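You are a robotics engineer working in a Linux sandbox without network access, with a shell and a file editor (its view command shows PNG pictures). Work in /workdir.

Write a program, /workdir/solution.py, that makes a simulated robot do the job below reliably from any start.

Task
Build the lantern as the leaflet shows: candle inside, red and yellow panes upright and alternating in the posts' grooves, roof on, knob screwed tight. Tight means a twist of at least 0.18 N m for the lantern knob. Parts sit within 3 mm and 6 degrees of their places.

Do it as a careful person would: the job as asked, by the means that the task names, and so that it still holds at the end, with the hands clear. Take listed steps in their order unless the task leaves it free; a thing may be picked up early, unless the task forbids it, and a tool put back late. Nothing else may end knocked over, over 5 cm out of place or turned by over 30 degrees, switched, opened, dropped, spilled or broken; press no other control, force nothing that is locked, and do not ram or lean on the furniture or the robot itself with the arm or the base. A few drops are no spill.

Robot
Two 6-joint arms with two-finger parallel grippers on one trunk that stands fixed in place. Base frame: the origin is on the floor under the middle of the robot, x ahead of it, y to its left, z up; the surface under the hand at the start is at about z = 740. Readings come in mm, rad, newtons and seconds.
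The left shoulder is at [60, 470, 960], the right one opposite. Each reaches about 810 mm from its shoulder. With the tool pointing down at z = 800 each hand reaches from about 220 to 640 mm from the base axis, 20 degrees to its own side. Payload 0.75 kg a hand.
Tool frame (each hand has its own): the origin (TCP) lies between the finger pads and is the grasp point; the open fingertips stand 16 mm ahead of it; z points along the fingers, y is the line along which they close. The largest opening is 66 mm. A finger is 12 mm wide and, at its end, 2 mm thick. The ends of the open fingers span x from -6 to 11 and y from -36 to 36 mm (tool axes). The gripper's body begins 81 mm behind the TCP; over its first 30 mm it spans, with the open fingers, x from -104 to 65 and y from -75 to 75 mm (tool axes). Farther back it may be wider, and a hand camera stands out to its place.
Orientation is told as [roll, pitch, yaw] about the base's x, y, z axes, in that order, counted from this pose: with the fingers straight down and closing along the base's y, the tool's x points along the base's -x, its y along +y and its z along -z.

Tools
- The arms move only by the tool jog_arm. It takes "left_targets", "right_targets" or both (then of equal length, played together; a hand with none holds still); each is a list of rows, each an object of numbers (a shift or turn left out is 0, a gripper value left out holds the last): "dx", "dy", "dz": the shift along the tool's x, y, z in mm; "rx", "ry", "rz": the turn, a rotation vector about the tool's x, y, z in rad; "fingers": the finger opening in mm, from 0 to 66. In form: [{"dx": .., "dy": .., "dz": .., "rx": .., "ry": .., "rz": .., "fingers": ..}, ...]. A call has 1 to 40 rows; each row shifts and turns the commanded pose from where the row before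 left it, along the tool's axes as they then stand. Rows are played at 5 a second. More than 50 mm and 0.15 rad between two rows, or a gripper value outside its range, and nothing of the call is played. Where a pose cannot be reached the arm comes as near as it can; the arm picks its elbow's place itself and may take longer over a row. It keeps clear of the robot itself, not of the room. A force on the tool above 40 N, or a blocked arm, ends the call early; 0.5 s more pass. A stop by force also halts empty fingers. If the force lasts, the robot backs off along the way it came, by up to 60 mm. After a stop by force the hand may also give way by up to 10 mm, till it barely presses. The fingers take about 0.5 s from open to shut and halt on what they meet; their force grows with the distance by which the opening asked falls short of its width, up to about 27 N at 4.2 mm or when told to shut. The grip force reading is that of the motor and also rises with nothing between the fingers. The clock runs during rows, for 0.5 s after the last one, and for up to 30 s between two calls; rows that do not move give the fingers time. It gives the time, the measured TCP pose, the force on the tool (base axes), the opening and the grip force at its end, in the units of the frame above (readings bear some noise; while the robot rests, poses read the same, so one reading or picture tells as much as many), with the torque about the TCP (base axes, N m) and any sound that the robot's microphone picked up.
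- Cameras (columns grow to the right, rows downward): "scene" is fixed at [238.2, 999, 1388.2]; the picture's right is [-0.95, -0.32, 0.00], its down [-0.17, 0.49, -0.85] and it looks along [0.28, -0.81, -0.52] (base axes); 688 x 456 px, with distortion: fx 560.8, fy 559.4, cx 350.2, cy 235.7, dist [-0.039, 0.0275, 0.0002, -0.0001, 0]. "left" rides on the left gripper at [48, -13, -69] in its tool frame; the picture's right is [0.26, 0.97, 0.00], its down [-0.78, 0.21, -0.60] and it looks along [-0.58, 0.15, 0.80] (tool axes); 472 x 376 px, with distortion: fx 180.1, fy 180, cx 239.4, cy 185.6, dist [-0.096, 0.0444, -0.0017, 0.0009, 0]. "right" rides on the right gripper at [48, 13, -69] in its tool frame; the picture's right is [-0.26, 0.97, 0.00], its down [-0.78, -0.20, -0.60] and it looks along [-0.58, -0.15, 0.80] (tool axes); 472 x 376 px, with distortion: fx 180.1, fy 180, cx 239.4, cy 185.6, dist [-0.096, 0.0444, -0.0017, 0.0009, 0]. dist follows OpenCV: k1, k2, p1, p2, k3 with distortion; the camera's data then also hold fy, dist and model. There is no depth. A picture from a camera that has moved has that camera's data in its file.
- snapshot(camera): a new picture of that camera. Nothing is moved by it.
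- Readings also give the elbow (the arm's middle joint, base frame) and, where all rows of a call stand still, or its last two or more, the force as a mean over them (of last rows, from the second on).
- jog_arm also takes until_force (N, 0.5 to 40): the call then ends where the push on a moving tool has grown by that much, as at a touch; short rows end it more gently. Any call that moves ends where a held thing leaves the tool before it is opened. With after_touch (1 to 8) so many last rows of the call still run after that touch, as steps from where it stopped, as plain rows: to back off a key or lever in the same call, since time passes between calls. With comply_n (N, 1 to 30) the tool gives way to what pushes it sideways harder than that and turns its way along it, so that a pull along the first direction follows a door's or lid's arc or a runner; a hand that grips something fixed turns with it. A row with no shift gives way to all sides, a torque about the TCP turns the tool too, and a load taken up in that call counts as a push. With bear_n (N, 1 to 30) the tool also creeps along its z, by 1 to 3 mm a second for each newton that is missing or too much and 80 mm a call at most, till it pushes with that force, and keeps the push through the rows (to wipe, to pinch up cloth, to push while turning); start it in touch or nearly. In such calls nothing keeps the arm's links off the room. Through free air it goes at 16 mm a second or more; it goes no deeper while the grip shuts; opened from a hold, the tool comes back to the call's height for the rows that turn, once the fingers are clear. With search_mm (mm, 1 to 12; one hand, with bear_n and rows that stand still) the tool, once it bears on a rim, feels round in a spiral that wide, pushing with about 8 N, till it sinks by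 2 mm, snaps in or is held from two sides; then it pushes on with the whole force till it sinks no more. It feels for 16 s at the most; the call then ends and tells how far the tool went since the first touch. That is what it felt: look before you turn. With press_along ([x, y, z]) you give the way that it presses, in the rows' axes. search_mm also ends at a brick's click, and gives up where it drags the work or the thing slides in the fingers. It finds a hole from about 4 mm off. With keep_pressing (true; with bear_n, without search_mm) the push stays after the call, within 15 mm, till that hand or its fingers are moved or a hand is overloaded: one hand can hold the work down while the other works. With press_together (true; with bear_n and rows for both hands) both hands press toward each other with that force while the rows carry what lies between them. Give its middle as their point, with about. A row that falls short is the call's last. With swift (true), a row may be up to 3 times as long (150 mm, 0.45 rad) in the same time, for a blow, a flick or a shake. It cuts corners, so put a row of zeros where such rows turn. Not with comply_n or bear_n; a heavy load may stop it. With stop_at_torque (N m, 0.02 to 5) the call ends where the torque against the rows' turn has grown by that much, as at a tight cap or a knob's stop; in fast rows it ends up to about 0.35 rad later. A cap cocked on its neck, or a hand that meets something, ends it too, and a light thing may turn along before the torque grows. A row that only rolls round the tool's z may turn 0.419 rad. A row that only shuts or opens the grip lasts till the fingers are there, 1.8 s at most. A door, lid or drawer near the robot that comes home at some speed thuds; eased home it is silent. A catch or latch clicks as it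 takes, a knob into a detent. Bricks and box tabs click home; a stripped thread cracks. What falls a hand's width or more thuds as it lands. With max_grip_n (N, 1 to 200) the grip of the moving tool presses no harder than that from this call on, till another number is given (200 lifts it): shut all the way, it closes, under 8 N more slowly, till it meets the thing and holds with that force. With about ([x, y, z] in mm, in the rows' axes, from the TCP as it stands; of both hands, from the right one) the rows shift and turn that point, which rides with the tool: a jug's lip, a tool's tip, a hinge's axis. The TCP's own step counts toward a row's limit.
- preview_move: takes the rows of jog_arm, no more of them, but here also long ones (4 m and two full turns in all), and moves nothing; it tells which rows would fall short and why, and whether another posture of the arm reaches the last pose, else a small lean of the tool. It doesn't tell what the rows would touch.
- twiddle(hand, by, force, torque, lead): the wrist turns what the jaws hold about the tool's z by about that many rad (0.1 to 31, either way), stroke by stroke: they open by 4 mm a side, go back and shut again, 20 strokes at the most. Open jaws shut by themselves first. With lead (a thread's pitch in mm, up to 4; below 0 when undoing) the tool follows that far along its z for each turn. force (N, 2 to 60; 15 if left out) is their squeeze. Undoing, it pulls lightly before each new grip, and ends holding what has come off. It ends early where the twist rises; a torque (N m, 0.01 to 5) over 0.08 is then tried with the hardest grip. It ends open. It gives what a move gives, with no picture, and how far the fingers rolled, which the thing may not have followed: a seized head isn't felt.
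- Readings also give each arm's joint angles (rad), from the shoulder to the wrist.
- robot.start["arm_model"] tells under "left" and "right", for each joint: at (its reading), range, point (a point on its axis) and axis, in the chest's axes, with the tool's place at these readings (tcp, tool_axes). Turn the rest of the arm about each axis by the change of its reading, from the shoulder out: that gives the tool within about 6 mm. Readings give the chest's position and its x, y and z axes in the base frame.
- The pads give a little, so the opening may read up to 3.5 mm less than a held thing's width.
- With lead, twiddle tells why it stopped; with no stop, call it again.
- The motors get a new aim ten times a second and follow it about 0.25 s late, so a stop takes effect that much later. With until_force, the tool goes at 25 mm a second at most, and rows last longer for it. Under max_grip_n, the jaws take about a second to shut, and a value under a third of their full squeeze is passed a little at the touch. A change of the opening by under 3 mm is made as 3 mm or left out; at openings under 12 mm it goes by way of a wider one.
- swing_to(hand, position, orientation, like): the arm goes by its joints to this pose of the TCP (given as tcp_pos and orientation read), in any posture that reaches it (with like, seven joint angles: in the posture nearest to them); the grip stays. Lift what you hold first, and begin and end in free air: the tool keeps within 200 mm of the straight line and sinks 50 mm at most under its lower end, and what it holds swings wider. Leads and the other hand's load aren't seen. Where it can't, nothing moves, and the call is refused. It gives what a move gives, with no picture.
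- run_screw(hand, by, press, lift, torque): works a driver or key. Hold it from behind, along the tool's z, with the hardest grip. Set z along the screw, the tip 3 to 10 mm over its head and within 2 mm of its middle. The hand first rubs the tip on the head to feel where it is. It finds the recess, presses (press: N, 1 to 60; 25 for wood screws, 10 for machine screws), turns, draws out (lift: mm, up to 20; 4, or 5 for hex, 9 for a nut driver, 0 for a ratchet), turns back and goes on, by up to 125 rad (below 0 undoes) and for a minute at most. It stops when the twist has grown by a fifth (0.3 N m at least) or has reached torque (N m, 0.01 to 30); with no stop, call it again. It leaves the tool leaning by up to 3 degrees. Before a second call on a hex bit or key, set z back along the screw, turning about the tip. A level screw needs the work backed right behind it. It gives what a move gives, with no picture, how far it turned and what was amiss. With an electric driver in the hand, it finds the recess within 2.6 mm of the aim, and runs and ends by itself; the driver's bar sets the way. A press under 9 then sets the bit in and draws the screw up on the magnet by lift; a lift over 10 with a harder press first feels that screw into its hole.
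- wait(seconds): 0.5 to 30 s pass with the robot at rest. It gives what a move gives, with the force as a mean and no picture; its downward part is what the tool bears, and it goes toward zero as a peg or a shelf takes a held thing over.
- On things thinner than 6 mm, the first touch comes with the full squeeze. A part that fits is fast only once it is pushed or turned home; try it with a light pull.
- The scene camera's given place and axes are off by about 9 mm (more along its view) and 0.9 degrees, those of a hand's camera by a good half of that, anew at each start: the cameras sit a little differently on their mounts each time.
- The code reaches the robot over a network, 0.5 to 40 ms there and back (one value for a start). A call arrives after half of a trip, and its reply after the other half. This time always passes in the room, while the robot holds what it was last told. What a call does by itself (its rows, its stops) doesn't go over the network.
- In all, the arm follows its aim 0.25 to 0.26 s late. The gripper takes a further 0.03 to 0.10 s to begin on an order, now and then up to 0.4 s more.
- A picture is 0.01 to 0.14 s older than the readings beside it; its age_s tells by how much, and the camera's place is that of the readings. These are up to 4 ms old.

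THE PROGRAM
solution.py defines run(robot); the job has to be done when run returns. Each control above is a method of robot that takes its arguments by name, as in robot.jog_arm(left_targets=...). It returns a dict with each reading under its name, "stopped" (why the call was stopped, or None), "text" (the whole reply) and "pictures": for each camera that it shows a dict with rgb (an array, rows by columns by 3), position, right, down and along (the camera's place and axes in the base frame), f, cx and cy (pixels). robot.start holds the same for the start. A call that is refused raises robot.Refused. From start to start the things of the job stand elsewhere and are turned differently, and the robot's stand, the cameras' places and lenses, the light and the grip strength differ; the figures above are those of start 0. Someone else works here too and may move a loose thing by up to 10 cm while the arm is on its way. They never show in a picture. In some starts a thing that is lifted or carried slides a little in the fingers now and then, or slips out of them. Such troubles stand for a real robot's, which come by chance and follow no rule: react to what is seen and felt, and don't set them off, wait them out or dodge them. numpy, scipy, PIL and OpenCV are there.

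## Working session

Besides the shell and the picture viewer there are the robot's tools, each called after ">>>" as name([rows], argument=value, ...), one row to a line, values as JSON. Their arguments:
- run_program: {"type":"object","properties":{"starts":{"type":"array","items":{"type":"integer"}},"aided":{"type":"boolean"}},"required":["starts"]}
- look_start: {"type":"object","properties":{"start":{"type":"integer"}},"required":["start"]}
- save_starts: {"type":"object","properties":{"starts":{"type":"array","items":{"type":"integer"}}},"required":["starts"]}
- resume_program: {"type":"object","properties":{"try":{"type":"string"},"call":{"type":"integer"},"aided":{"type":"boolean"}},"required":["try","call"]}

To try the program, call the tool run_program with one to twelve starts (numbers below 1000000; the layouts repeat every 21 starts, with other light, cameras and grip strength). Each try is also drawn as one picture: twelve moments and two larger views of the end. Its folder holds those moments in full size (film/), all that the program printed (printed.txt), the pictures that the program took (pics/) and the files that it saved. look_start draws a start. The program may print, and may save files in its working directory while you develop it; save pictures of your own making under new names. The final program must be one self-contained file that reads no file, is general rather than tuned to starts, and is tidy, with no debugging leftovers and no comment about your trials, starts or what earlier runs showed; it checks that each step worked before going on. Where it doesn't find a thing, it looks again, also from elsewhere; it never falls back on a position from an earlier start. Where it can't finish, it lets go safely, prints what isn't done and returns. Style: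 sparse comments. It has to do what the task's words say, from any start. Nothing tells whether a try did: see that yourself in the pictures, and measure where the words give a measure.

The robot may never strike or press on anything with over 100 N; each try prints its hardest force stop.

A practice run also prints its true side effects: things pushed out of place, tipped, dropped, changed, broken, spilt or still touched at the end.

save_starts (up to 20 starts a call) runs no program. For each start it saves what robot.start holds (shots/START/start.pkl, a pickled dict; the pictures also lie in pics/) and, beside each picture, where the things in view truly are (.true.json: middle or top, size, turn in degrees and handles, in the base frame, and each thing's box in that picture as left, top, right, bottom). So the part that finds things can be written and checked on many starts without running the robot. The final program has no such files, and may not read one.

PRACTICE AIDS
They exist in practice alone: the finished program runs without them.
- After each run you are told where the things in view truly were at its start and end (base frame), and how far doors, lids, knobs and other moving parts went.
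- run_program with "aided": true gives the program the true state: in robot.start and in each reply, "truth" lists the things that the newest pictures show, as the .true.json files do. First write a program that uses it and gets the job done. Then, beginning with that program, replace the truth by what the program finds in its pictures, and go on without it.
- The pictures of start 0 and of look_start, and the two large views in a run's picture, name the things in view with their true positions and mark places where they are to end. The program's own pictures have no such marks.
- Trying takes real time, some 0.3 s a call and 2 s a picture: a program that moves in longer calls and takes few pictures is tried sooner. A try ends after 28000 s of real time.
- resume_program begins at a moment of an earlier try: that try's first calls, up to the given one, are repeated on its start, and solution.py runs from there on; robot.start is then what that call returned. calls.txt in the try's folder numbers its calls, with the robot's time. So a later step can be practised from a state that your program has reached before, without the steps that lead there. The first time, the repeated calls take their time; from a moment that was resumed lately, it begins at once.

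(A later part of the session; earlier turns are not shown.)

```bash
cd /workdir; wc -l src/*.py dev/*.py; cat src/a_geom.py src/b_shapes.py
```

```text
   187 src/a_geom.py
    49 src/b_shapes.py
   315 src/c_vision.py
   224 src/d_arm.py
   116 src/e_space.py
   103 src/f_cell.py
   165 src/g_skills.py
   192 src/i_job.py
     8 dev/build.py
    25 dev/data.py
    73 dev/dbg.py
    24 dev/dr.py
    20 dev/err1.py
    39 dev/err2.py
     8 dev/err3.py
    18 dev/fing.py
    29 dev/fing2.py
    20 dev/fing3.py
    16 dev/fr1.py
     7 dev/fr2.py
    23 dev/fr3.py
    20 dev/g1.py
    34 dev/g2.py
    10 dev/g3.py
    17 dev/g4.py
    18 dev/g5.py
    15 dev/geo0.py
    31 dev/geo1.py
    40 dev/geo2.py
    65 dev/kin.py
  1365 dev/lantern.py
    30 dev/lay.py
    39 dev/mock.py
    12 dev/mont.py
    15 dev/plot.py
    21 dev/t1.py
   134 dev/vis.py
  3527 total
"""Builds the festival lantern: candle, posts, panes, roof, knob. Lengths in mm, angles in rad."""
from functools import lru_cache

import cv2
import numpy as np
from scipy.spatial import ConvexHull
from scipy.spatial.distance import cdist
from scipy.spatial.transform import Rotation

TABLE_Z = 740.0
SIXTH = np.pi / 3
UP = np.array([0.0, 0.0, 1.0])
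DOWN = np.diag([-1.0, 1.0, -1.0])


class Trouble(Exception):
    """A step did not work."""


# ---------------------------------------------------------------- geometry

def rx(a):
    c, s = np.cos(a), np.sin(a)
    return np.array([[1, 0, 0], [0, c, -s], [0, s, c]])


def ry(a):
    c, s = np.cos(a), np.sin(a)
    return np.array([[c, 0, s], [0, 1, 0], [-s, 0, c]])


def rz(a):
    c, s = np.cos(a), np.sin(a)
    return np.array([[c, -s, 0], [s, c, 0], [0, 0, 1]])


def mat(v):
    return cv2.Rodrigues(np.array(v, float))[0]


def rv(R):
    return Rotation.from_matrix(R).as_rotvec()


def tf(p=(0, 0, 0), R=None):
    T = np.eye(4)
    T[:3, 3] = p
    if R is not None:
        T[:3, :3] = R
    return T


def turn(R):
    return tf(R=R)


def lift(z):
    return tf((0, 0, z))


def inv(T):
    return tf(-T[:3, :3].T @ T[:3, 3], T[:3, :3].T)


def apply(T, X):
    return np.asarray(X) @ T[:3, :3].T + T[:3, 3]


def flat(x, y, yaw, z=TABLE_Z):
    return tf((x, y, z), rz(yaw))


def yaw_of(T):
    return np.arctan2(T[1, 0], T[0, 0])


def twist(A, B):
    """Shift and turn, in room axes, that take pose A to pose B."""
    S = B[:3, :3] @ A[:3, :3].T
    return np.r_[B[:3, 3] - A[:3, 3], rv(S)]


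def between(A, B, t):
    d = twist(A, B) * t
    return tf(A[:3, 3] + d[:3], mat(d[3:]) @ A[:3, :3])


def norm(v):
    return np.linalg.norm(v, axis=-1)


def unit(v):
    v = np.asarray(v, float)
    return v / np.maximum(norm(v), 1e-12)[..., None]


def leaning(p, heading, tilt, roll=0.0):
    """A tool pose. Without roll the fingers close level; a tilt above 0 puts the camera low."""
    return tf(p, rz(heading) @ rx(roll) @ ry(-tilt) @ DOWN)


def lean_of(T):
    heading, roll = np.arctan2(-T[0, 1], T[1, 1]), np.arcsin(np.clip(T[2, 1], -1, 1))
    z = T[:3, 2] @ rz(heading) @ rx(roll)
    return heading, np.arctan2(z[0], -z[2]), roll


def circle(n):
    return np.arange(n) * 2 * np.pi / n


def wrap(a, period=2 * np.pi):
    return (a + period / 2) % period - period / 2


def grid(*axes):
    return np.stack(np.meshgrid(*axes, indexing='ij'), -1).reshape(-1, len(axes))


def ring(r, n):
    return r * np.c_[np.cos(circle(n)), np.sin(circle(n))]


def rect(length, width, x=0.0, y=0.0):
    return np.array([[1, -1], [1, 1], [-1, 1], [-1, -1]]) * [length / 2, width / 2] + [x, y]


class Solid:
    """A convex prism or frustum. Its edges are looked for in pictures unless it is mute."""

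    def __init__(self, poly, z0, z1, colour, top=None, at=None, smooth=False, mute=False):
        n = len(poly)
        lo = np.c_[poly, np.broadcast_to(z0, n)].astype(float)
        hi = np.c_[poly if top is None else top, np.broadcast_to(z1, n)].astype(float)
        if at is not None:
            lo, hi = apply(at, lo), apply(at, hi)
        i = np.arange(n)
        j = np.roll(i, -1)
        sides = unit(np.cross(hi[j] - lo, hi - lo[j]))
        up, down = (unit(np.cross(v[n // 3] - v[0], v[2 * n // 3] - v[0])) for v in (hi, lo))
        self.normals = np.vstack([sides, up, -down])
        self.offsets = np.r_[(sides * lo).sum(1), up @ hi[0], -down @ lo[0]]
        light = np.full(n + 2, .85) if smooth else .75 + .25 * np.clip(self.normals[:, 2], 0, 1)
        self.colours = np.outer(light, colour)
        self.corners = np.vstack([lo, hi])
        k = 0 if mute else 3 * n
        self.a = np.vstack([hi, lo, lo[j]])[:k]
        self.b = np.vstack([hi[j], lo[j], hi[j]])[:k]
        self.n1 = self.normals[np.r_[i, i, i]][:k]
        self.n2 = self.normals[np.r_[[n] * n, [n + 1] * n, j]][:k]
        self.smooth = np.r_[[False] * 2 * n, [smooth] * n][:k]


class Shape:
    def __init__(self, *solids):
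        self.solids = solids
        for key in ('a', 'b', 'n1', 'n2', 'smooth', 'corners'):
            setattr(self, key, np.concatenate([getattr(s, key) for s in solids]))
        self.middle = (self.corners.min(0) + self.corners.max(0)) / 2
        self.radius = norm(self.corners - self.middle).max()
        along = [np.linspace(a, b, int(norm(b - a) / 9) + 2) for a, b in zip(self.a, self.b)]
        points = np.vstack([self.corners, *along])
        self.points = points[np.unique(np.round(points / 5), axis=0, return_index=True)[1]]


def cast(scene, eye, rays):
    """Where the rays eye + t * ray first hit one of the (shape, pose) pairs, and the colour there."""
    t = np.full(len(rays), 1e9)
    colour = np.ones((len(rays), 3))
    ways = unit(rays)
    for shape, T in scene:
        to_middle = apply(T, shape.middle) - eye
        near = np.flatnonzero(to_middle @ to_middle - (ways @ to_middle) ** 2 < shape.radius ** 2)
        if not len(near):
            continue
        origin = (eye - T[:3, 3]) @ T[:3, :3]
        local = (rays[near] @ T[:3, :3]).T
        for solid in shape.solids:
            slope = solid.normals @ local
            slope[np.abs(slope) < 1e-12] = 1e-12
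            u = (solid.offsets - solid.normals @ origin)[:, None] / slope
            entries = np.where(slope < 0, u, -1e9)
            enter, leave = entries.max(0), np.where(slope > 0, u, 1e9).min(0)
            hit = (enter < leave) & (leave > 0) & (enter < t[near])
            t[near[hit]] = enter[hit]
            colour[near[hit]] = solid.colours[entries[:, hit].argmax(0)]
    return t, colour
# ---------------------------------------------------------------- the parts

# Colours are relative to the white of the table; ANY stands for one that cannot be foreseen.
WOOD, GOLD, RED, PINE = (.5, .26, .22), (.82, .6, .15), (.8, .16, .1), (.9, .73, .5)
YELLOW, WAX, STEEL = (1.05, .85, .42), (1.1, 1.04, .93), (.7, .68, .65)
BLACK, GREY, ANY = (.05, .03, .03), (.2, .19, .18), (np.nan,) * 3

DECK, ROD_TOP, POST_RING = 29.0, 200.0, 72.0
TENON, POST_TOP = 14.0, 112.0
PANE_WIDTH, PANE_HEIGHT = 62.0, 108.0
CANDLE_HEIGHT, ROOF_HEIGHT = 70.0, 56.0


def lathe(colour, *profile, sides=16):
    return [Solid(ring(r0, sides), z0, z1, colour, top=ring(r1, sides), smooth=True)
            for (r0, z0), (r1, z1) in zip(profile, profile[1:])]


BASE = Shape(
    Solid(ring(100, 6), 0, 5.9, GOLD), Solid(ring(92.9, 6), 5.9, DECK, WOOD),
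    *lathe(STEEL, (3, DECK), (3, ROD_TOP), sides=12),
    *[Solid(rect(11.7, 7.6, POST_RING), DECK - 1, DECK + .02, BLACK, at=turn(rz(a))) for a in circle(6)])
ROOF = Shape(
    Solid(ring(104.7, 6), 9.2, 38, RED, top=ring(17, 6)), *lathe(GOLD, (17, 33), (17, ROOF_HEIGHT), sides=24),
    *[Solid(rect(14, 5, 105), 3, 16, GOLD, at=turn(rz(a)), mute=True) for a in circle(6)])
POST_RACK = Shape(Solid(rect(100.2, 170), 0, 22.3, PINE))
PANE_RACK = Shape(Solid(rect(270.2, 110), 0, 20.3, PINE))
POST = Shape(
    Solid([(9, -5.2), (9, 5.2), (-.3, 10.4), (-.3, -10.4)], 0, POST_TOP, WOOD),
    Solid(rect(8.7, 10.4, -4.65), 0, POST_TOP, WOOD), Solid(rect(11, 7), -TENON, 0, WOOD))
PANES = {name: Shape(Solid(rect(PANE_WIDTH, 3), 0, PANE_HEIGHT, colour))
         for name, colour in (('red', RED), ('yellow', YELLOW))}
CANDLE = Shape(
    *lathe(GOLD, (16.8, 0), (16.8, 15.2)), *lathe(WAX, (16.2, 15.2), (16.2, CANDLE_HEIGHT)),
    *lathe(GREY, (3.7, CANDLE_HEIGHT - 1), (3.7, CANDLE_HEIGHT + .02), sides=12))
KNOB = Shape(*lathe(GOLD, (13.8, 0), (13.8, 18.2), (6.4, 25.5), (7.8, 32), (.6, 40.4)))


def finger_section(side, x0, x1, y0, y1):
    return rect(x1 - x0, y1 - y0, (x0 + x1) / 2, side * (y0 + y1) / 2)


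FINGERTIPS = {side: Shape(
    Solid(finger_section(side, -12, 14.4, 3, 14.8), -14, 16, GREY, top=finger_section(side, -1.4, 8.5, .1, 1.6)),
    Solid(finger_section(side, -14, 16, 2, 17), -20, -13, ANY, mute=True)) for side in (1, -1)}
FINGERS = {side: Shape(
    Solid(finger_section(side, -26, 26, 5, 31), -48, 16, ANY, top=finger_section(side, -1.4, 8.5, 0, 1.6)),
    Solid(finger_section(side, -26, 31, 4, 29), -62, -44, ANY, top=finger_section(side, -26, 27, 4, 31)),
    Solid(finger_section(side, -26, 38, -2, 24), -85, -60, ANY)) for side in (1, -1)}
```

```bash
cd /workdir; cat src/c_vision.py src/d_arm.py
```

```text
# ---------------------------------------------------------------- pictures

TONE = np.array([[.3, .9, .5], [.4, -.9, .5], [.3, 0, -1]], np.float32)


class View:
    """One picture. T is the camera's pose, free marks the pixels that the fingers do not hide."""

    def __init__(self, picture):
        self.rgb = np.asarray(picture['rgb'])[..., :3]
        self.height, self.width = self.rgb.shape[:2]
        self.f = np.array([picture['f'], picture.get('fy', picture['f'])], float)
        self.centre = np.array([picture['cx'], picture['cy']], float)
        self.dist = np.asarray(picture.get('dist', np.zeros(5)), float)
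        u, _, v = np.linalg.svd(np.c_[picture['right'], picture['down'], picture['along']])
        self.told = tf(picture['position'], u @ v)
        self.T = self.told
        pixels = self.rgb.reshape(-1, 3)[::7].astype(float)
        bright = pixels.max(1)
        pale = pixels[(pixels.min(1) > .75 * bright) & (bright >= np.percentile(bright, 70))]
        white = np.median(pale, 0) if len(pale) > 50 else np.full(3, 200.0)
        self.img = (self.rgb / np.maximum(white, 120)).astype(np.float32)
        self.tone = self.img @ TONE
        self.free = np.ones((self.height, self.width), bool)

    def project(self, X):
        P = apply(inv(self.T), X)
        z = np.maximum(P[..., 2], 1.0)
        x, y = P[..., 0] / z, P[..., 1] / z
        r = np.minimum(x * x + y * y, 4)
        k1, k2, p1, p2, k3 = self.dist
        g = 1 + r * (k1 + r * (k2 + r * k3))
        uv = np.stack([x * g + 2 * p1 * x * y + p2 * (r + 2 * x * x),
                       y * g + p1 * (r + 2 * y * y) + 2 * p2 * x * y], -1)
        return np.where(P[..., 2:] > 10, uv * self.f + self.centre, -1e4)

    def rays(self, uv):
        K = np.array([[self.f[0], 0, self.centre[0]], [0, self.f[1], self.centre[1]], [0, 0, 1]])
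        xy = cv2.undistortPointsIter(np.asarray(uv, float).reshape(-1, 1, 2), K, self.dist, None, None, (3, 30, 1e-4))
        return np.c_[xy[:, 0], np.ones(len(xy))] @ self.T[:3, :3].T

    def sees(self, uv):
        u, v = uv[..., 0], uv[..., 1]
        inside = (u > 3) & (u < self.width - 4) & (v > 3) & (v < self.height - 4)
        return inside & self.free[np.clip(v + .5, 0, self.height - 1).astype(int),
                                  np.clip(u + .5, 0, self.width - 1).astype(int)]

    def hide(self, scene, margin=7):
        us, vs = np.arange(1, self.width, 3), np.arange(1, self.height, 3)
        hit = cast(scene, self.T[:3, 3], self.rays(grid(us, vs)))[0] < 1e8
        mask = cv2.resize(hit.reshape(len(us), -1).T.astype(np.uint8), (self.width, self.height))
        self.free = self.free & (cv2.dilate(mask, np.ones((margin, margin))) == 0)

    def hide_balls(self, B):
        mask = np.zeros(self.free.shape, np.uint8)
        depth = apply(inv(self.T), B[:, :3])[:, 2]
        for uv, z, r in zip(self.project(B[:, :3]), depth, B[:, 3]):
            if z > r and np.abs(uv).max() < 1500:
                cv2.circle(mask, tuple(np.round(uv).astype(int).tolist()), int(1.15 * r / z * self.f[0] + 3), 1, -1)
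        self.free = self.free & (mask == 0)

    def slopes(self, X):
        """Pixels per mm of shift along each room axis: points x 2 x 3."""
        return np.stack([self.project(X + d) - self.project(X - d) for d in np.eye(3) * .01], -1) * 50


def sample(image, uv):
    maps = uv.reshape(len(uv), -1, 2).astype(np.float32)
    parts = [cv2.remap(image, m[..., 0], m[..., 1], cv2.INTER_LINEAR, borderMode=cv2.BORDER_REPLICATE)
             for m in np.array_split(maps, len(maps) // 30000 + 1)]
    return np.concatenate(parts).reshape(uv.shape[:-1] + image.shape[2:])


class Outline:
    """The visible edge points of a shape, with the step in colour that is due across each."""

    def __init__(self, view, shape, T, others=(), gap=2.5):
        eye = view.T[:3, 3]
        origin = (eye - T[:3, 3]) @ T[:3, :3]
        front1, front2 = (((origin - shape.a) * n).sum(1) > 0 for n in (shape.n1, shape.n2))
        edge = np.flatnonzero(np.where(shape.smooth, front1 ^ front2, front1 | front2))
        a, b = unit(shape.a[edge] - origin), unit(shape.b[edge] - origin)
        pixels = norm(a - b) * view.f[0]
        count = np.clip(np.round(pixels / gap), pixels > .8, 80).astype(int)
        t = (np.arange(count.sum()) - np.repeat(np.cumsum(count) - count, count) + .5) / np.repeat(count, count)
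        edge = np.repeat(edge, count)
        near, far = norm(shape.a[edge] - origin), norm(shape.b[edge] - origin)
        t = t * near / (t * near + (1 - t) * far)
        X = shape.a[edge] + t[:, None] * (shape.b[edge] - shape.a[edge])
        keep = view.sees(view.project(apply(T, X)))
        edge, X, t = edge[keep], X[keep], t[keep]
        W = apply(T, X)
        uv, ray = view.project(W), W - eye
        along = unit(shape.b[edge] - shape.a[edge]) @ T[:3, :3].T
        side = unit(np.cross(ray, along)) * norm(ray)[:, None] / view.f[0]
        outward = (shape.n1[edge] + shape.n2[edge]) @ T[:3, :3].T * .03
        hit, colour = cast([(shape, T), *others], eye,
                           np.vstack([ray + outward] + [ray + k * side for k in (.7, -.7, 2, -2)]))
        colour = colour.reshape(5, len(ray), 3)
        step = (colour[1] - colour[2]) @ TONE
        normal = unit(view.project(W + .1 * along) - uv)[:, ::-1] * [-1, 1]
        normal *= np.sign(((view.project(W + side) - uv) * normal).sum(1))[:, None]
        clean = np.nan_to_num(norm(colour[3] - colour[1]) + norm(colour[4] - colour[2]), nan=9) < .25
        keep = ((1 - hit[:len(ray)]) * norm(ray) < .3) & (np.nan_to_num(norm(step)) > .11)
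        self.edge, self.t, self.X, self.uv, self.normal, self.step, self.clean = (
            v[keep] for v in (edge, t, X, uv, normal, step, clean))
        self.found, self.weight = self.uv, np.zeros(len(self.uv))

    def __len__(self):
        return len(self.uv)

    def agreement(self, view, uv, blur, pick=slice(None)):
        """How well the steps show at uv (trials x points x 2), from 0 to 1 for each trial."""
        image = cv2.GaussianBlur(view.tone, (0, 0), blur)
        normal, step = self.normal[pick] * blur, self.step[pick]
        seen = sample(image, uv + normal) - sample(image, uv - normal)
        along = (seen * unit(step)).sum(-1)
        return (np.clip(along / (.35 * norm(step)), 0, 1) * np.clip(along / (norm(seen) + 1e-6), 0, 1)
                * view.sees(uv)).mean(-1)

    def match(self, view, reach, around=None):
        """Finds each point's step within reach pixels along its normal."""
        around = self.uv if around is None else around
        s = np.arange(-reach - 1.5, reach + 1.51, .5)
        tangent = self.normal[:, ::-1] * [1, -1]
        uv = (around[:, None, None] + s[None, :, None, None] * self.normal[:, None, None]
              + np.array([-1., 0, 1])[None, None, :, None] * tangent[:, None, None])
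        profile = sample(view.tone, uv).mean(2)
        seen, s = profile[:, 3:] - profile[:, :-3], (s[3:] + s[:-3]) / 2
        along = np.einsum('nsc,nc->ns', seen, unit(self.step))
        strength = np.minimum(along, .5 * norm(self.step)[:, None]) * np.clip(along / (norm(seen) + 1e-6), 0, 1)
        peak = (along[:, 1:-1] >= along[:, :-2]) & (along[:, 1:-1] > along[:, 2:])
        score = np.where(peak, strength[:, 1:-1] * (1 - .5 * (s[1:-1] / (reach + .5)) ** 2), 0)
        i, j = np.arange(len(self)), score.argmax(1) + 1
        a, b, c = along[i, j - 1], along[i, j], along[i, j + 1]
        offset = s[j] + .25 * np.clip((a - c) / np.minimum(a - 2 * b + c, -1e-6), -1, 1)
        self.found = around + offset[:, None] * self.normal
        self.weight = np.clip((score[i, j - 1] - .025) / .06, 0, 1) * np.where(self.clean, 1, .3) * view.sees(self.found)

    def misses(self, view, T):
        return ((view.project(apply(T, self.X)) - self.found) * self.normal).sum(1)

    def fit(self, view, T):
        good = (self.weight > 0) & (np.abs(self.misses(view, T)) < 1)
        return np.average(good, weights=np.minimum(norm(self.step), .5) * np.where(self.clean, 1, .4))


# ---------------------------------------------------------------- what is known

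class Belief:
    """One Gaussian over the arms' errors and the poses of all things, in named blocks."""

    def __init__(self):
        self.x, self.P, self.blocks = np.zeros(0), np.zeros((0, 0)), {}

    def reset(self, name, sigma):
        if name not in self.blocks:
            self.blocks[name] = np.arange(len(sigma)) + len(self.x)
            self.x, self.P = np.pad(self.x, (0, len(sigma))), np.pad(self.P, (0, len(sigma)))
        i = self.blocks[name]
        self.x[i] = self.P[i, :] = self.P[:, i] = 0
        self.loosen(name, sigma)

    def loosen(self, name, sigma, basis=None):
        i = self.blocks[name]
        root = np.diag(sigma) if basis is None else basis * sigma
        self.P[np.ix_(i, i)] += root @ root.T

    def __getitem__(self, name):
        return self.x[self.blocks[name]]

    def slopes(self, pose, names):
        """The twist of pose() per unit of each state."""
        J, start = np.zeros((6, len(self.x))), pose()
        for i in np.concatenate([self.blocks[n] for n in names]):
            if self.P[i, i] > 0:
                self.x[i] += 1e-5
                moved = pose()
                self.x[i] -= 1e-5
                S = moved[:3, :3] @ start[:3, :3].T
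                J[:, i] = np.r_[moved[:3, 3] - start[:3, 3], S[2, 1], S[0, 2], S[1, 0]] * 1e5
        return J


class Body:
    """A thing whose pose is that of its holder (None for the room), a seat on it and a small unknown rest."""

    def __init__(self, belief, name, shape):
        self.belief, self.name, self.shape = belief, name, shape
        self.holder = self.seat = None
        self.fit, self.points = 0.0, 0

    def put(self, holder, seat, sigma=np.zeros(6)):
        self.holder, self.seat = holder, seat
        self.belief.reset(self.name, sigma)

    def loosen(self, sigma, frame):
        """Adds doubt along and about the axes of a frame in the room."""
        F = inv(self.pose()) @ frame
        R = F[:3, :3]
        self.belief.loosen(self.name, sigma, np.block([[R, np.cross(F[:3, 3], R.T).T], [np.zeros((3, 3)), R]]))

    def middle(self):
        return apply(self.pose(), self.shape.middle)

    def root(self):
        """The body that bears this one and is itself in a hand or on the table."""
        return self.holder.root() if isinstance(self.holder, Body) else self

    def local(self):
        d = self.belief[self.name]
        return self.seat @ tf(d[:3], mat(d[3:]))

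    def pose(self):
        return self.local() if self.holder is None else self.holder.pose() @ self.local()

    def names(self):
        return [self.name] + ([] if self.holder is None else self.holder.names())

    def seen(self, fit=.6, points=12):
        return self.fit >= fit and self.points >= points


def relative_slopes(belief, camera, body, camera_slopes):
    """Twist of the body against the camera, about the body's origin, per unit of each state."""
    J = belief.slopes(body.pose, body.names()) - camera_slopes
    J[:3] -= np.cross(camera_slopes[3:].T, body.pose()[:3, 3] - camera.pose()[:3, 3]).T
    return J


def twist_slopes(view, T, X):
    """Pixels per unit of twist of the pose T: points x 2 x 6."""
    W = apply(T, X)
    A = view.slopes(W)
    return np.concatenate([A, np.cross((W - T[:3, 3])[:, None], A)], 2)


def search(view, outline, A, spread):
    """The likeliest pixel places of an outline whose pose has the covariance spread."""
    pick = slice(None, None, len(outline) // 120 + 1)
    values, vectors = np.linalg.eigh(spread)
    root = vectors * np.sqrt(np.maximum(values, 0))
    B = A[pick] @ root
    rng = np.random.default_rng(0)
    mean, cov = np.zeros(6), np.eye(6) * 1.4
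    for count, blur in ((2500, 2.2), (700, 1.7), (400, 1.3), (300, 1.0)):
        trials = np.vstack([mean, rng.multivariate_normal(mean, cov, count)])
        score = outline.agreement(view, outline.uv[pick] + np.einsum('nck,hk->hnc', B, trials), blur, pick)
        order = np.argsort(.004 * (trials ** 2).sum(1) - score)
        mean = trials[order[0]]
        near = trials[order[:25]] - mean
        cov = np.linalg.inv(np.linalg.inv(near.T @ near / 25 + np.eye(6) * 1e-3)
                            + np.einsum('nck,ncl->kl', B, B) / len(B) / (1.5 * blur) ** 2)
    return outline.uv + A @ root @ mean


def absorb(belief, view, camera, bodies, backdrop):
    """Updates the belief with the edges of the bodies in one picture, leaving out those that do not fit."""
    x0, bodies = belief.x.copy(), list(bodies)
    for body in bodies:
        body.fit, body.points = 0.0, 0
    while bodies:
        belief.x = x0.copy()
        H, outlines = fit_edges(belief, view, camera, bodies, backdrop)
        for body in bodies:
            outline = outlines.get(body)
            body.points = len(outline) if outline else 0
            body.fit = outline.fit(view, body.pose()) if outline else 0.0
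        bad = [b for b in outlines if b.fit < .45]
        if not bad:
            P = np.linalg.solve(np.eye(len(H)) + belief.P @ H, belief.P)
            belief.P = (P + P.T) / 2
            view.outlines = outlines
            return
        worst = min(b.fit for b in bad)
        bodies = [b for b in outlines if b.fit >= min(.45, worst + .15)]
    belief.x = x0
    view.T, view.outlines = camera.pose(), {}


def fit_edges(belief, view, camera, bodies, backdrop):
    x0, n = belief.x.copy(), len(belief.x)
    H, outlines = np.zeros((n, n)), {}
    for stage in range(3):
        view.T = camera.pose()
        scene = {b: (b.shape, b.pose()) for b in [*backdrop, *bodies]}
        camera_slopes = belief.slopes(camera.pose, camera.names())
        outlines, slopes = {}, {}
        for body in bodies:
            outline = Outline(view, *scene[body], [v for b, v in scene.items() if b is not body])
            if len(outline) < 8:
                continue
            J = relative_slopes(belief, camera, body, camera_slopes)
            around, reach = None, (3, 2.5, 1.5)[stage]
            if stage == 0:
                A, spread = twist_slopes(view, body.pose(), outline.X), J @ belief.P @ J.T
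                if np.einsum('nck,kl,ncl->', A, spread, A) / len(A) > 1.5 ** 2:
                    around = search(view, outline, A, spread)
            outline.match(view, reach, around)
            outlines[body], slopes[body] = outline, J
        for step in range(3):
            H, g = np.zeros((n, n)), np.zeros(n)
            for body, outline in outlines.items():
                T = body.pose()
                A = np.einsum('nc,nck->nk', outline.normal, twist_slopes(view, T, outline.X))
                miss = outline.misses(view, T)
                # The points of one edge share much of their error.
                w = outline.weight / (.3 ** 2 + .2 ** 2 * np.bincount(outline.edge)[outline.edge])
                if stage or step:
                    w = w / (1 + (miss / (1.5, .8, .5)[stage]) ** 2)
                H += slopes[body].T @ (A.T @ (w[:, None] * A)) @ slopes[body]
                g += slopes[body].T @ (A.T @ (w * miss))
            belief.x = x0 + np.linalg.solve(np.eye(n) + belief.P @ H, belief.P @ (H @ (belief.x - x0) - g))
            view.T = camera.pose()
    return H, outlines
# ---------------------------------------------------------------- the arms

UPPER_ARM, FOREARM, HAND = np.array([59.55, 0, 300.0]), 300.0, 199.7
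FRICTION = np.array([3.3, 11, 7, 1.5, 1.5, 5]) * 1e-3
JITTER = np.array([1.2, 1.5, 1.8, 2.5, 2.5, 2.5]) * 1e-3
LOW = np.array([-3.0, -1.7, .3, -3.0, -1.78, -2.95])
HIGH = np.array([3.0, 1.17, 2.9, 3.0, 2.14, 2.95])
PINCH = np.array([3.5, 0, 10])


def balls(lo, hi, r):
    """Rows of x, y, z and radius that fill a box."""
    counts = np.ceil((np.subtract(hi, lo) - 2 * r) / (1.4 * r) - .01).astype(int) + 1
    X = grid(*[np.linspace(a + r, b - r, n) if n > 1 else [(a + b) / 2] for a, b, n in zip(lo, hi, counts)])
    return np.c_[X, np.full(len(X), r)]


def finger_balls(z):
    x0, x1, y0, y1 = (np.interp(z, (-85, -48, -14, 16), v) for v in (
        (-26, -26, -12, -1.4), (36, 26, 14.4, 8.5), (0, 5, 3, 0), (26, 31, 14.8, 2.4)))
    r = (y1 - y0) / 2
    return [(x, y0 + r, z, r) for x in np.linspace(x0 + r, x1 - r, 3)]


FINGER_BALLS = np.vstack([finger_balls(z) for z in (14.5, 9, 2, -7, -18, -31, -46, -66)])
HAND_BALLS = np.vstack([
    balls((-31, -78, -103), (38, 78, -78), 12.5), balls((-36, -30, -205), (33, 30, -100), 30),
    balls((-109, -27, -138), (-50, 27, -78), 14), balls((34, -26, -90), (68, 26, -59), 12), (0, 0, -HAND, 48)])


class Camera:
    """A camera on a hand or in the room, with the unknown error of its mount."""

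    def __init__(self, belief, name, arm, told, sigma):
        self.belief, self.name, self.arm, self.mount = belief, name, arm, told
        belief.reset(name + ' camera', sigma)

    def pose(self):
        d = self.belief[self.name + ' camera']
        T = self.mount @ tf(d[:3], mat(d[3:]))
        return T if self.arm is None else self.arm.pose() @ T

    def names(self):
        return [self.name + ' camera'] + ([] if self.arm is None else self.arm.names())


class Arm:
    """One arm. Joint vectors are readings; poses are true ones, as far as the belief knows them."""

    def __init__(self, robot, belief, name):
        self.robot, self.belief, self.name = robot, belief, name
        self.side = 1 if name == 'left' else -1
        self.signs = np.array([-self.side, 1, 1, -self.side, 1, -self.side])
        model, chest = robot.start['arm_model'][name], robot.start['chest position']
        self.shoulder = np.round(np.add(model['point'][1], chest))
        belief.reset(name + ' zeros', [.02, .012, .012, .06, .05, .06])
        belief.reset(name + ' stand', [9, 7, 4, .004, .004])
        self.command, self.lag, self.way = None, np.zeros((2, 6)), np.zeros(6)
        self.read(robot.start)
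        told = View(robot.start['pictures'][name]).told
        self.camera = Camera(belief, name, self, inv(self.chain(self.q)) @ told, [4, 4, 8, .008, .008, .008])
        self.tips = {side: Body(belief, f'{name} finger {side}', FINGERTIPS[side]) for side in (1, -1)}

    def chain(self, q):
        upper = rz(q[0]) @ ry(q[1])
        fore = upper @ ry(q[2])
        R = fore @ rz(q[3]) @ ry(q[4]) @ rz(q[5])
        return tf(self.shoulder + upper @ UPPER_ARM + fore[:, 2] * FOREARM + R[:, 2] * HAND, R)

    def unchain(self, T, like=None):
        wrist = T[:3, 3] - T[:3, 2] * HAND - self.shoulder
        upper, crook = norm(UPPER_ARM), np.arctan2(UPPER_ARM[0], UPPER_ARM[2])
        cos = (wrist @ wrist - upper ** 2 - FOREARM ** 2) / (2 * upper * FOREARM)
        if cos > 1:
            return None
        bend, pan = np.arccos(cos), np.arctan2(wrist[1], wrist[0])
        lean = (np.arctan2(norm(wrist[:2]), wrist[2]) - crook
                - np.arctan2(FOREARM * np.sin(bend), upper + FOREARM * np.cos(bend)))
        M = (rz(pan) @ ry(lean + bend + crook)).T @ T[:3, :3]
        q = np.array([pan, lean, bend + crook, np.arctan2(M[1, 2], M[0, 2]),
                      np.arccos(np.clip(M[2, 2], -1, 1)), np.arctan2(M[2, 1], -M[2, 0])])
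        if like is not None:
            flipped = np.r_[q[:3], wrap(q[3] + np.pi), -q[4], wrap(q[5] + np.pi)]
            q = min(q, flipped, key=lambda v: abs(v[3] - like[3]) + abs(v[4] - like[4]))
        return q

    def stand(self):
        d = self.belief[self.name + ' stand']
        return tf(self.shoulder + d[:3], rx(d[3]) @ ry(d[4])) @ tf(-self.shoulder)

    def pose_at(self, q):
        return self.stand() @ self.chain(q + self.belief[self.name + ' zeros'] + self.belief[self.name + ' jitter'])

    def pose(self):
        return self.pose_at(self.q)

    def names(self):
        return [self.name + part for part in (' zeros', ' stand', ' jitter')]

    def joints_for(self, T, like=None):
        """The readings at which the tool truly has the pose T, or None."""
        q = self.unchain(inv(self.stand()) @ T, like)
        if q is not None:
            q = q - self.belief[self.name + ' zeros'] - self.belief[self.name + ' jitter']
        return q if q is not None and (q > LOW).all() and (q < HIGH).all() else None

    def balls(self, q, T, opening, load=()):
        """The arm as balls in the room, with the points of a load given in the tool's frame."""
        finger = FINGER_BALLS + [0, opening / 2, 0, 0]
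        B = np.vstack([finger, finger * [1, -1, 1, 1], HAND_BALLS, np.c_[np.reshape(load, (-1, 3)), np.zeros(len(load))]])
        elbow = self.shoulder + rz(q[0]) @ ry(q[1]) @ UPPER_ARM
        links = np.vstack([np.linspace(self.shoulder, elbow, 6), np.linspace(elbow, apply(T, (0, 0, -HAND)), 8)[1:-1]])
        return np.vstack([np.c_[apply(T, B[:, :3]), B[:, 3]], np.c_[links, np.full(len(links), 45)]])

    def read(self, reply):
        q = np.array(reply[self.name + '_joint angles'], float)[[0, 1, 3, 4, 5, 6]] * self.signs
        roll, pitch, yaw = reply[self.name + '_orientation']
        other = self.unchain(tf(reply[self.name + '_tcp_pos'], rz(yaw) @ ry(pitch) @ rx(roll) @ DOWN), q)
        self.q = q if other is None or np.abs(other - q).max() > .008 else (q + other) / 2
        self.opening = reply[self.name + '_grip_width']
        self.squeeze = reply[self.name + '_grip_force']
        self.reply = reply
        self.belief.reset(self.name + ' jitter', JITTER)

    def sag(self, q):
        """How far each joint's aim has to lead for the arm's own weight."""
        upper, fore = np.sin(q[1] + .2), np.sin(q[1] + q[2])
        forearm = rz(q[0]) @ ry(q[1] + q[2])
        load = np.cross(self.chain(q)[:3, 2], -UP)
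        pitch, roll, wrist = load @ forearm[:, 1], load @ forearm[:, 2], load @ (forearm @ rz(q[3]))[:, 1]
        return -1e-3 * np.array([0, 14 * upper + 8 * fore + 3 * pitch, 13 * fore + 2 * pitch, 6 * roll, 6 * wrist, 0])

    def aim_for(self, q, way):
        lag = np.where(way > 0, self.lag[0], np.where(way < 0, self.lag[1], self.lag.mean(0)))
        return q + self.sag(q) + way * FRICTION + lag

    def take_over(self):
        """Gives the arm an aim that is known, close to where it stands."""
        self.command = self.q + self.sag(self.q)
        T = self.chain(self.command)
        like = np.insert(self.command * self.signs, 2, 0)
        self.read(self.robot.swing_to(
            hand=self.name, position=T[:3, 3].tolist(), like=like.tolist(),
            orientation=Rotation.from_matrix(T[:3, :3] @ DOWN).as_euler('xyz').tolist()))

    def send(self, aims, fingers=None, **options):
        """Plays a list of joint aims. Returns why it was stopped, if it was."""
        if self.command is None:
            self.take_over()
        rows, last = [], self.command
        for aim in aims:
            A, B = self.chain(last), self.chain(aim)
            d = twist(A, B)
            count = int(max(norm(d[:3]) / 46, norm(d[3:]) / .14)) + 1
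            for k in range(count):
                step = inv(self.chain(last + (aim - last) * k / count)) @ self.chain(last + (aim - last) * (k + 1) / count)
                rows.append(dict(zip(('dx', 'dy', 'dz', 'rx', 'ry', 'rz'), np.r_[step[:3, 3], rv(step[:3, :3])].tolist())))
            last = aim
        if fingers is not None:
            rows[0]['fingers'] = float(fingers)
        self.command = last
        for k in range(0, len(rows), 40):
            reply = self.robot.jog_arm(**{self.name + '_targets': rows[k:k + 40]}, **options)
            self.read(reply)
            if reply['stopped']:
                self.command = None
                return reply['stopped']
        return None

    def follow(self, path, fingers=None, learn=True, **options):
        """Goes through a list of joint vectors, one a row, leading each joint by its friction."""
        aims, last, way = [], self.q, np.zeros(6)
        for k, q in enumerate(path):
            ahead = path[min(k + 1, len(path) - 1)] - last
            moving = np.abs(ahead) > 1.2e-3
            way = np.where(moving, np.sign(ahead), way)
            last = np.where(moving, q, last)
            aims.append(self.aim_for(q, way))
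        start, self.way = self.q, way
        stopped = self.send(aims, fingers, **options)
        if learn and not stopped:
            miss = np.clip(path[-1] - self.q, -.01, .01) * (np.abs(self.q - start) > 3e-3)
            self.lag += .25 * miss * np.array([way > 0, way < 0])
        return stopped

    def line(self, T, step, swing=.13):
        """Joint vectors along the straight way to T, slowing down at its end."""
        start = self.pose()
        d = twist(start, T)
        count = int(max(norm(d[:3]) / step, norm(d[3:]) / swing)) + 1
        shares = np.r_[np.arange(1, count), [count - .3, count - .08] if count > 1 or norm(d[:3]) > 6 else [], count] / count
        path, like = [], self.q
        for share in shares:
            like = self.joints_for(between(start, T, share), like)
            if like is None or np.abs(like - (path[-1] if path else self.q)).max() > .6:
                raise Trouble(f'the {self.name} arm cannot reach a pose')
            path.append(like)
        return path

    def move(self, T, step=30, **options):
        return self.follow(self.line(T, step), **options)

    def settle(self, T, point=(0, 0, 0), within=1.0, tries=5, height=2.0):
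        """Nudges the tool until its point lies within so many mm, sideways, of where the pose T has it."""
        goal = self.joints_for(T, self.q)
        if goal is None:
            raise Trouble(f'the {self.name} arm cannot reach a pose')
        for _ in range(tries):
            miss = apply(self.pose_at(goal), point) - apply(self.pose(), point)
            gap = goal - self.q
            if norm(miss[:2]) < within and abs(miss[2]) < height and np.abs(gap).max() < .012:
                return True
            way = np.sign(gap) * (np.abs(gap) > np.array([1, 2, 2.5, 1.5, 2, 5]) * 1e-3)
            aim = np.where(way == 0, self.command,
                           np.where(way == self.way, self.command + .8 * gap, self.aim_for(goal - .2 * gap, way)))
            self.way = np.where(way == 0, self.way, way)
            if self.send([aim]):
                break
        return False

    def grip(self, opening, force=200):
        if self.command is None:
            self.take_over()
        return self.send([self.command] * 3, opening, max_grip_n=force)
```

```bash
cd /workdir; cat src/e_space.py src/f_cell.py
```

```text
# ---------------------------------------------------------------- keeping clear

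def strain(q):
    """How awkward a posture is: stretched out, or near a wrist's limit or dead point."""
    if q is None or q[2] < .48 or not .3 < q[4] < 2.0 or abs(q[3]) > 2.4 or abs(q[5]) > 2.82 or q[2] > 2.75:
        return np.inf
    return (max(.95 - q[2], 0) / .3) ** 2 + (max(.7 - q[4], 0) / .3) ** 2 + (q[3] / 1.8) ** 2 + (q[5] / 4) ** 2


class Space:
    """The things round one arm, as they stand now."""

    def __init__(self, cell, arm, ignore=(), alone=False):
        self.arm = arm
        planes = [(UP[None], np.array([TABLE_Z])), (np.array([[-1, 0, 0], UP]), np.array([-cell.wall(), 1150]))]
        self.load = np.zeros((0, 3))
        for body in cell.placed():
            T = body.pose()
            if body.root().holder is arm:
                self.load = np.vstack([self.load, apply(inv(arm.pose()) @ T, body.shape.points)])
            elif body not in ignore:
                for solid in body.shape.solids:
                    normals = solid.normals @ T[:3, :3].T
                    planes.append((normals, solid.offsets + normals @ T[:3, 3]))
        self.normals, self.offsets = (np.concatenate(v) for v in zip(*planes))
        self.starts = np.cumsum([0] + [len(offsets) for _, offsets in planes[:-1]])
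        other = cell.other(arm)
        self.other = None if alone else other.balls(other.q, other.pose(), other.opening)

    def gaps(self, B):
        gaps = np.maximum.reduceat(self.normals @ B[:, :3].T - self.offsets[:, None], self.starts).min(0)
        if self.other is not None:
            gaps = np.minimum(gaps, (cdist(B[:, :3], self.other[:, :3]) - self.other[:, 3]).min(1))
        return gaps - B[:, 3]

    def cost(self, poses, opening):
        """How hard it is for the hand to pass through these poses in turn."""
        postures = []
        for T in poses:
            postures.append(self.arm.joints_for(T))
            if strain(postures[-1]) == np.inf or np.abs(postures[-1] - postures[-2:][0]).max() > 1.2:
                return np.inf
        room = np.inf
        for q, T in zip(postures, poses):
            B = self.arm.balls(q, T, opening)
            gaps = self.gaps(B)
            if gaps.min() < .5:
                return np.inf
            room = min(room, gaps[B[:, 3] > 8].min())
        return max(map(strain, postures)) + (max(14 - room, 0) / 9) ** 2

    def trace(self, stations, opening, ends):
        """The joint vectors along a way, a row apart and slower near things; None if it is not free."""
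        path, last = [], self.arm.q
        for a, b in zip(stations, stations[1:]):
            d = np.abs(b - a)
            length = norm(d[:3]) + 230 * norm(d[4:]) + d[3] * (110 + HAND * max(abs(np.sin(v[4])) for v in (a, b)))
            share = 0.0
            while share < 1 and length > .5:
                T = station_pose(a + share * (b - a))
                q = self.arm.joints_for(T)
                if q is None or q[4] < .15 or np.abs(q - last).max() > .55:
                    return None
                B = self.arm.balls(q, T, opening, self.load)
                gap = self.gaps(B).min()
                gone = [norm(B[:, :3] - end[:, :3]).max() for end, _ in ends]
                if gap < min(14, *[room - 1.5 + .15 * far for (_, room), far in zip(ends, gone)]):
                    return None
                path.append(q)
                last = q
                share += min(np.clip(min(.8 * gap, 8 + .5 * gone[1]), 7, 44) / length, .13 / (norm(d[3:]) + 1e-9))
        return path[1:]

    def route(self, goal, opening, level=False):
        """A free way to the goal. If it is to be level, the tool keeps its tilt."""
        arm, final = self.arm, self.arm.joints_for(goal)
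        if final is None:
            raise Trouble(f'the {arm.name} arm cannot reach a pose')
        ends = [arm.balls(q, T, opening, self.load) for q, T in ((arm.q, arm.pose()), (final, goal))]
        ends = [(B, self.gaps(B).min()) for B in ends]
        a, b = station(arm.pose()), station(goal)
        b[3] = a[3] + min(wrap(b[3] - a[3]) + np.array([-2, 0, 2]) * np.pi,
                          key=lambda spin: abs(spin + (final - arm.q) @ [-1, 0, 0, .5, 0, 1]))
        rng = np.random.default_rng(0)
        for attempt in range(150):
            rise = (0, 25, 60, 110, 170, 230)[attempt % 6]
            height = max(a[2], b[2]) + rise
            first, last = (self.raised(a, height), self.raised(b, height)[::-1]) if attempt else ([], [])
            if attempt >= 6:
                middle = np.array([first[-1], last[0]])
                middle[:, :2] += rng.normal(0, 70, (2, 2)) * (attempt >= 12)
                middle[:, 3] += rng.normal(0, .5, 2) * (attempt >= 24)
                if not level:
                    middle[:, 4:] = 0
                first += [self.raised(v, height)[-1] for v in middle]
            path = self.trace([a, *first, *last, b], opening, ends)
            if path is not None and np.abs(final - ([arm.q] + path)[-1]).max() < .4:
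                return path + [final]
        raise Trouble(f'the {arm.name} arm finds no free way')

    def raised(self, s, height):
        """Straight up as far as the arm reaches, then on up and inward."""
        out = s[:2] - self.arm.shoulder[:2]
        top = self.arm.shoulder[2] + np.sqrt(max(585 ** 2 - out @ out, 0))
        reach = np.sqrt(max(585 ** 2 - (height - self.arm.shoulder[2]) ** 2, 1))
        return [np.r_[s[:2], max(s[2], min(height, top)), s[3:]],
                np.r_[s[:2] - out * max(1 - reach / norm(out), 0), height, s[3:]]]


def station(T):
    """A tool pose as the wrist's place and three angles."""
    return np.r_[apply(T, (0, 0, -HAND)), lean_of(T)]


def station_pose(s):
    return leaning(s[:3], *s[3:]) @ lift(HAND)
# ---------------------------------------------------------------- the work place

ON_TABLE = np.array([1, 1, 0, 0, 0, .007])
IN_HAND = np.array([.8, .15, .8, .005, .02, .01])
SEATED = np.array([.2, .2, .2, .006, .006, .015])


class Cell:
    """The robot and everything on the table."""

    def __init__(self, robot):
        self.robot, self.belief = robot, Belief()
        self.left, self.right = self.arms = [Arm(robot, self.belief, name) for name in ('left', 'right')]
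        told = View(robot.start['pictures']['scene']).told
        self.scene = Camera(self.belief, 'scene', None, told, [7, 7, 12, .014, .014, .014])
        self.bodies, self.span = [], None
        self.base, self.roof = self.body('base', BASE), self.body('roof', ROOF)
        self.candle, self.knob = self.body('candle', CANDLE), self.body('knob', KNOB)
        self.post_rack, self.pane_rack = self.body('post rack', POST_RACK), self.body('pane rack', PANE_RACK)
        self.posts = [self.body(f'post {k}', POST) for k in range(6)]
        self.panes = [self.body(f'pane {k}', PANES['red' if k % 2 else 'yellow']) for k in range(6)]

    def body(self, name, shape):
        self.bodies.append(Body(self.belief, name, shape))
        return self.bodies[-1]

    def placed(self):
        return [b for b in self.bodies if b.seat is not None]

    def other(self, arm):
        return self.right if arm is self.left else self.left

    def held(self, arm):
        return next((b for b in self.bodies if b.holder is arm), None)

    def wall(self):
        """Behind the parts stand the leaflet and the stores."""
        return 2000 if self.span is None else self.span[1, 0] + 60

    def floor_gaps(self, points, ignore):
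        """How far points on the table are from the things that stand on it."""
        gaps = np.full(points.shape[:-1], 500.0)
        for body in self.placed():
            if body.holder is None and body not in ignore:
                sides = ConvexHull(apply(body.pose(), body.shape.corners)[:, :2]).equations
                gaps = np.minimum(gaps, (points @ sides[:, :2].T + sides[:, 2]).max(-1))
        return gaps

    def picture(self, camera):
        view = View(self.robot.snapshot(camera=camera.name)['pictures'][camera.name])
        view.T = camera.pose()
        return view

    def mask_hands(self, view, camera):
        view.T = camera.pose()
        for arm in self.arms:
            if arm is camera.arm:
                view.hide([(FINGERS[side], arm.pose() @ tf((0, side * arm.opening / 2, 0))) for side in (1, -1)])
            else:
                view.hide_balls(arm.balls(arm.q, arm.pose(), arm.opening))

    def find_fingers(self, arm, view):
        for side, tip in arm.tips.items():
            tip.put(arm, tf((0, side * arm.opening / 2, 0)), [0, .1, 0, 0, 0, 0])
        absorb(self.belief, view, arm.camera, arm.tips.values(), [])

    def look(self, arm, bodies=None, fingers=False):
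        view = self.picture(arm.camera)
        if fingers:
            self.find_fingers(arm, view)
        self.mask_hands(view, arm.camera)
        self.belief.loosen(arm.name + ' zeros', [3e-4] * 6)
        absorb(self.belief, view, arm.camera, self.placed() if bodies is None else bodies, self.placed())
        return view

    def doubt(self, body, scale=1.0):
        """Allows for the thing having shifted since it was last seen."""
        root = body.root()
        if root.holder is None:
            root.loosen(ON_TABLE * scale, tf(root.middle()))
        else:
            root.loosen(IN_HAND * scale, root.holder.pose() @ tf(PINCH))

    def sight(self, arm, *bodies):
        for body in bodies:
            self.doubt(body)
        return self.look(arm)

    def park(self, arm):
        T = leaning((330, arm.side * 520, 1050), 0, 0)
        if norm(arm.pose()[:3, 3] - T[:3, 3]) > 40:
            self.go(arm, T)

    def go(self, arm, T, opening=None, level=False):
        path = Space(self, arm).route(T, max(opening or 0, arm.opening), level)
        self.moved(arm, arm.follow(path, opening))

    def move(self, arm, T, step=15, **options):
        self.moved(arm, arm.move(T, step, **options))

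    def moved(self, arm, stopped):
        if stopped:
            raise Trouble(f'the {arm.name} arm was stopped: {stopped}')
```

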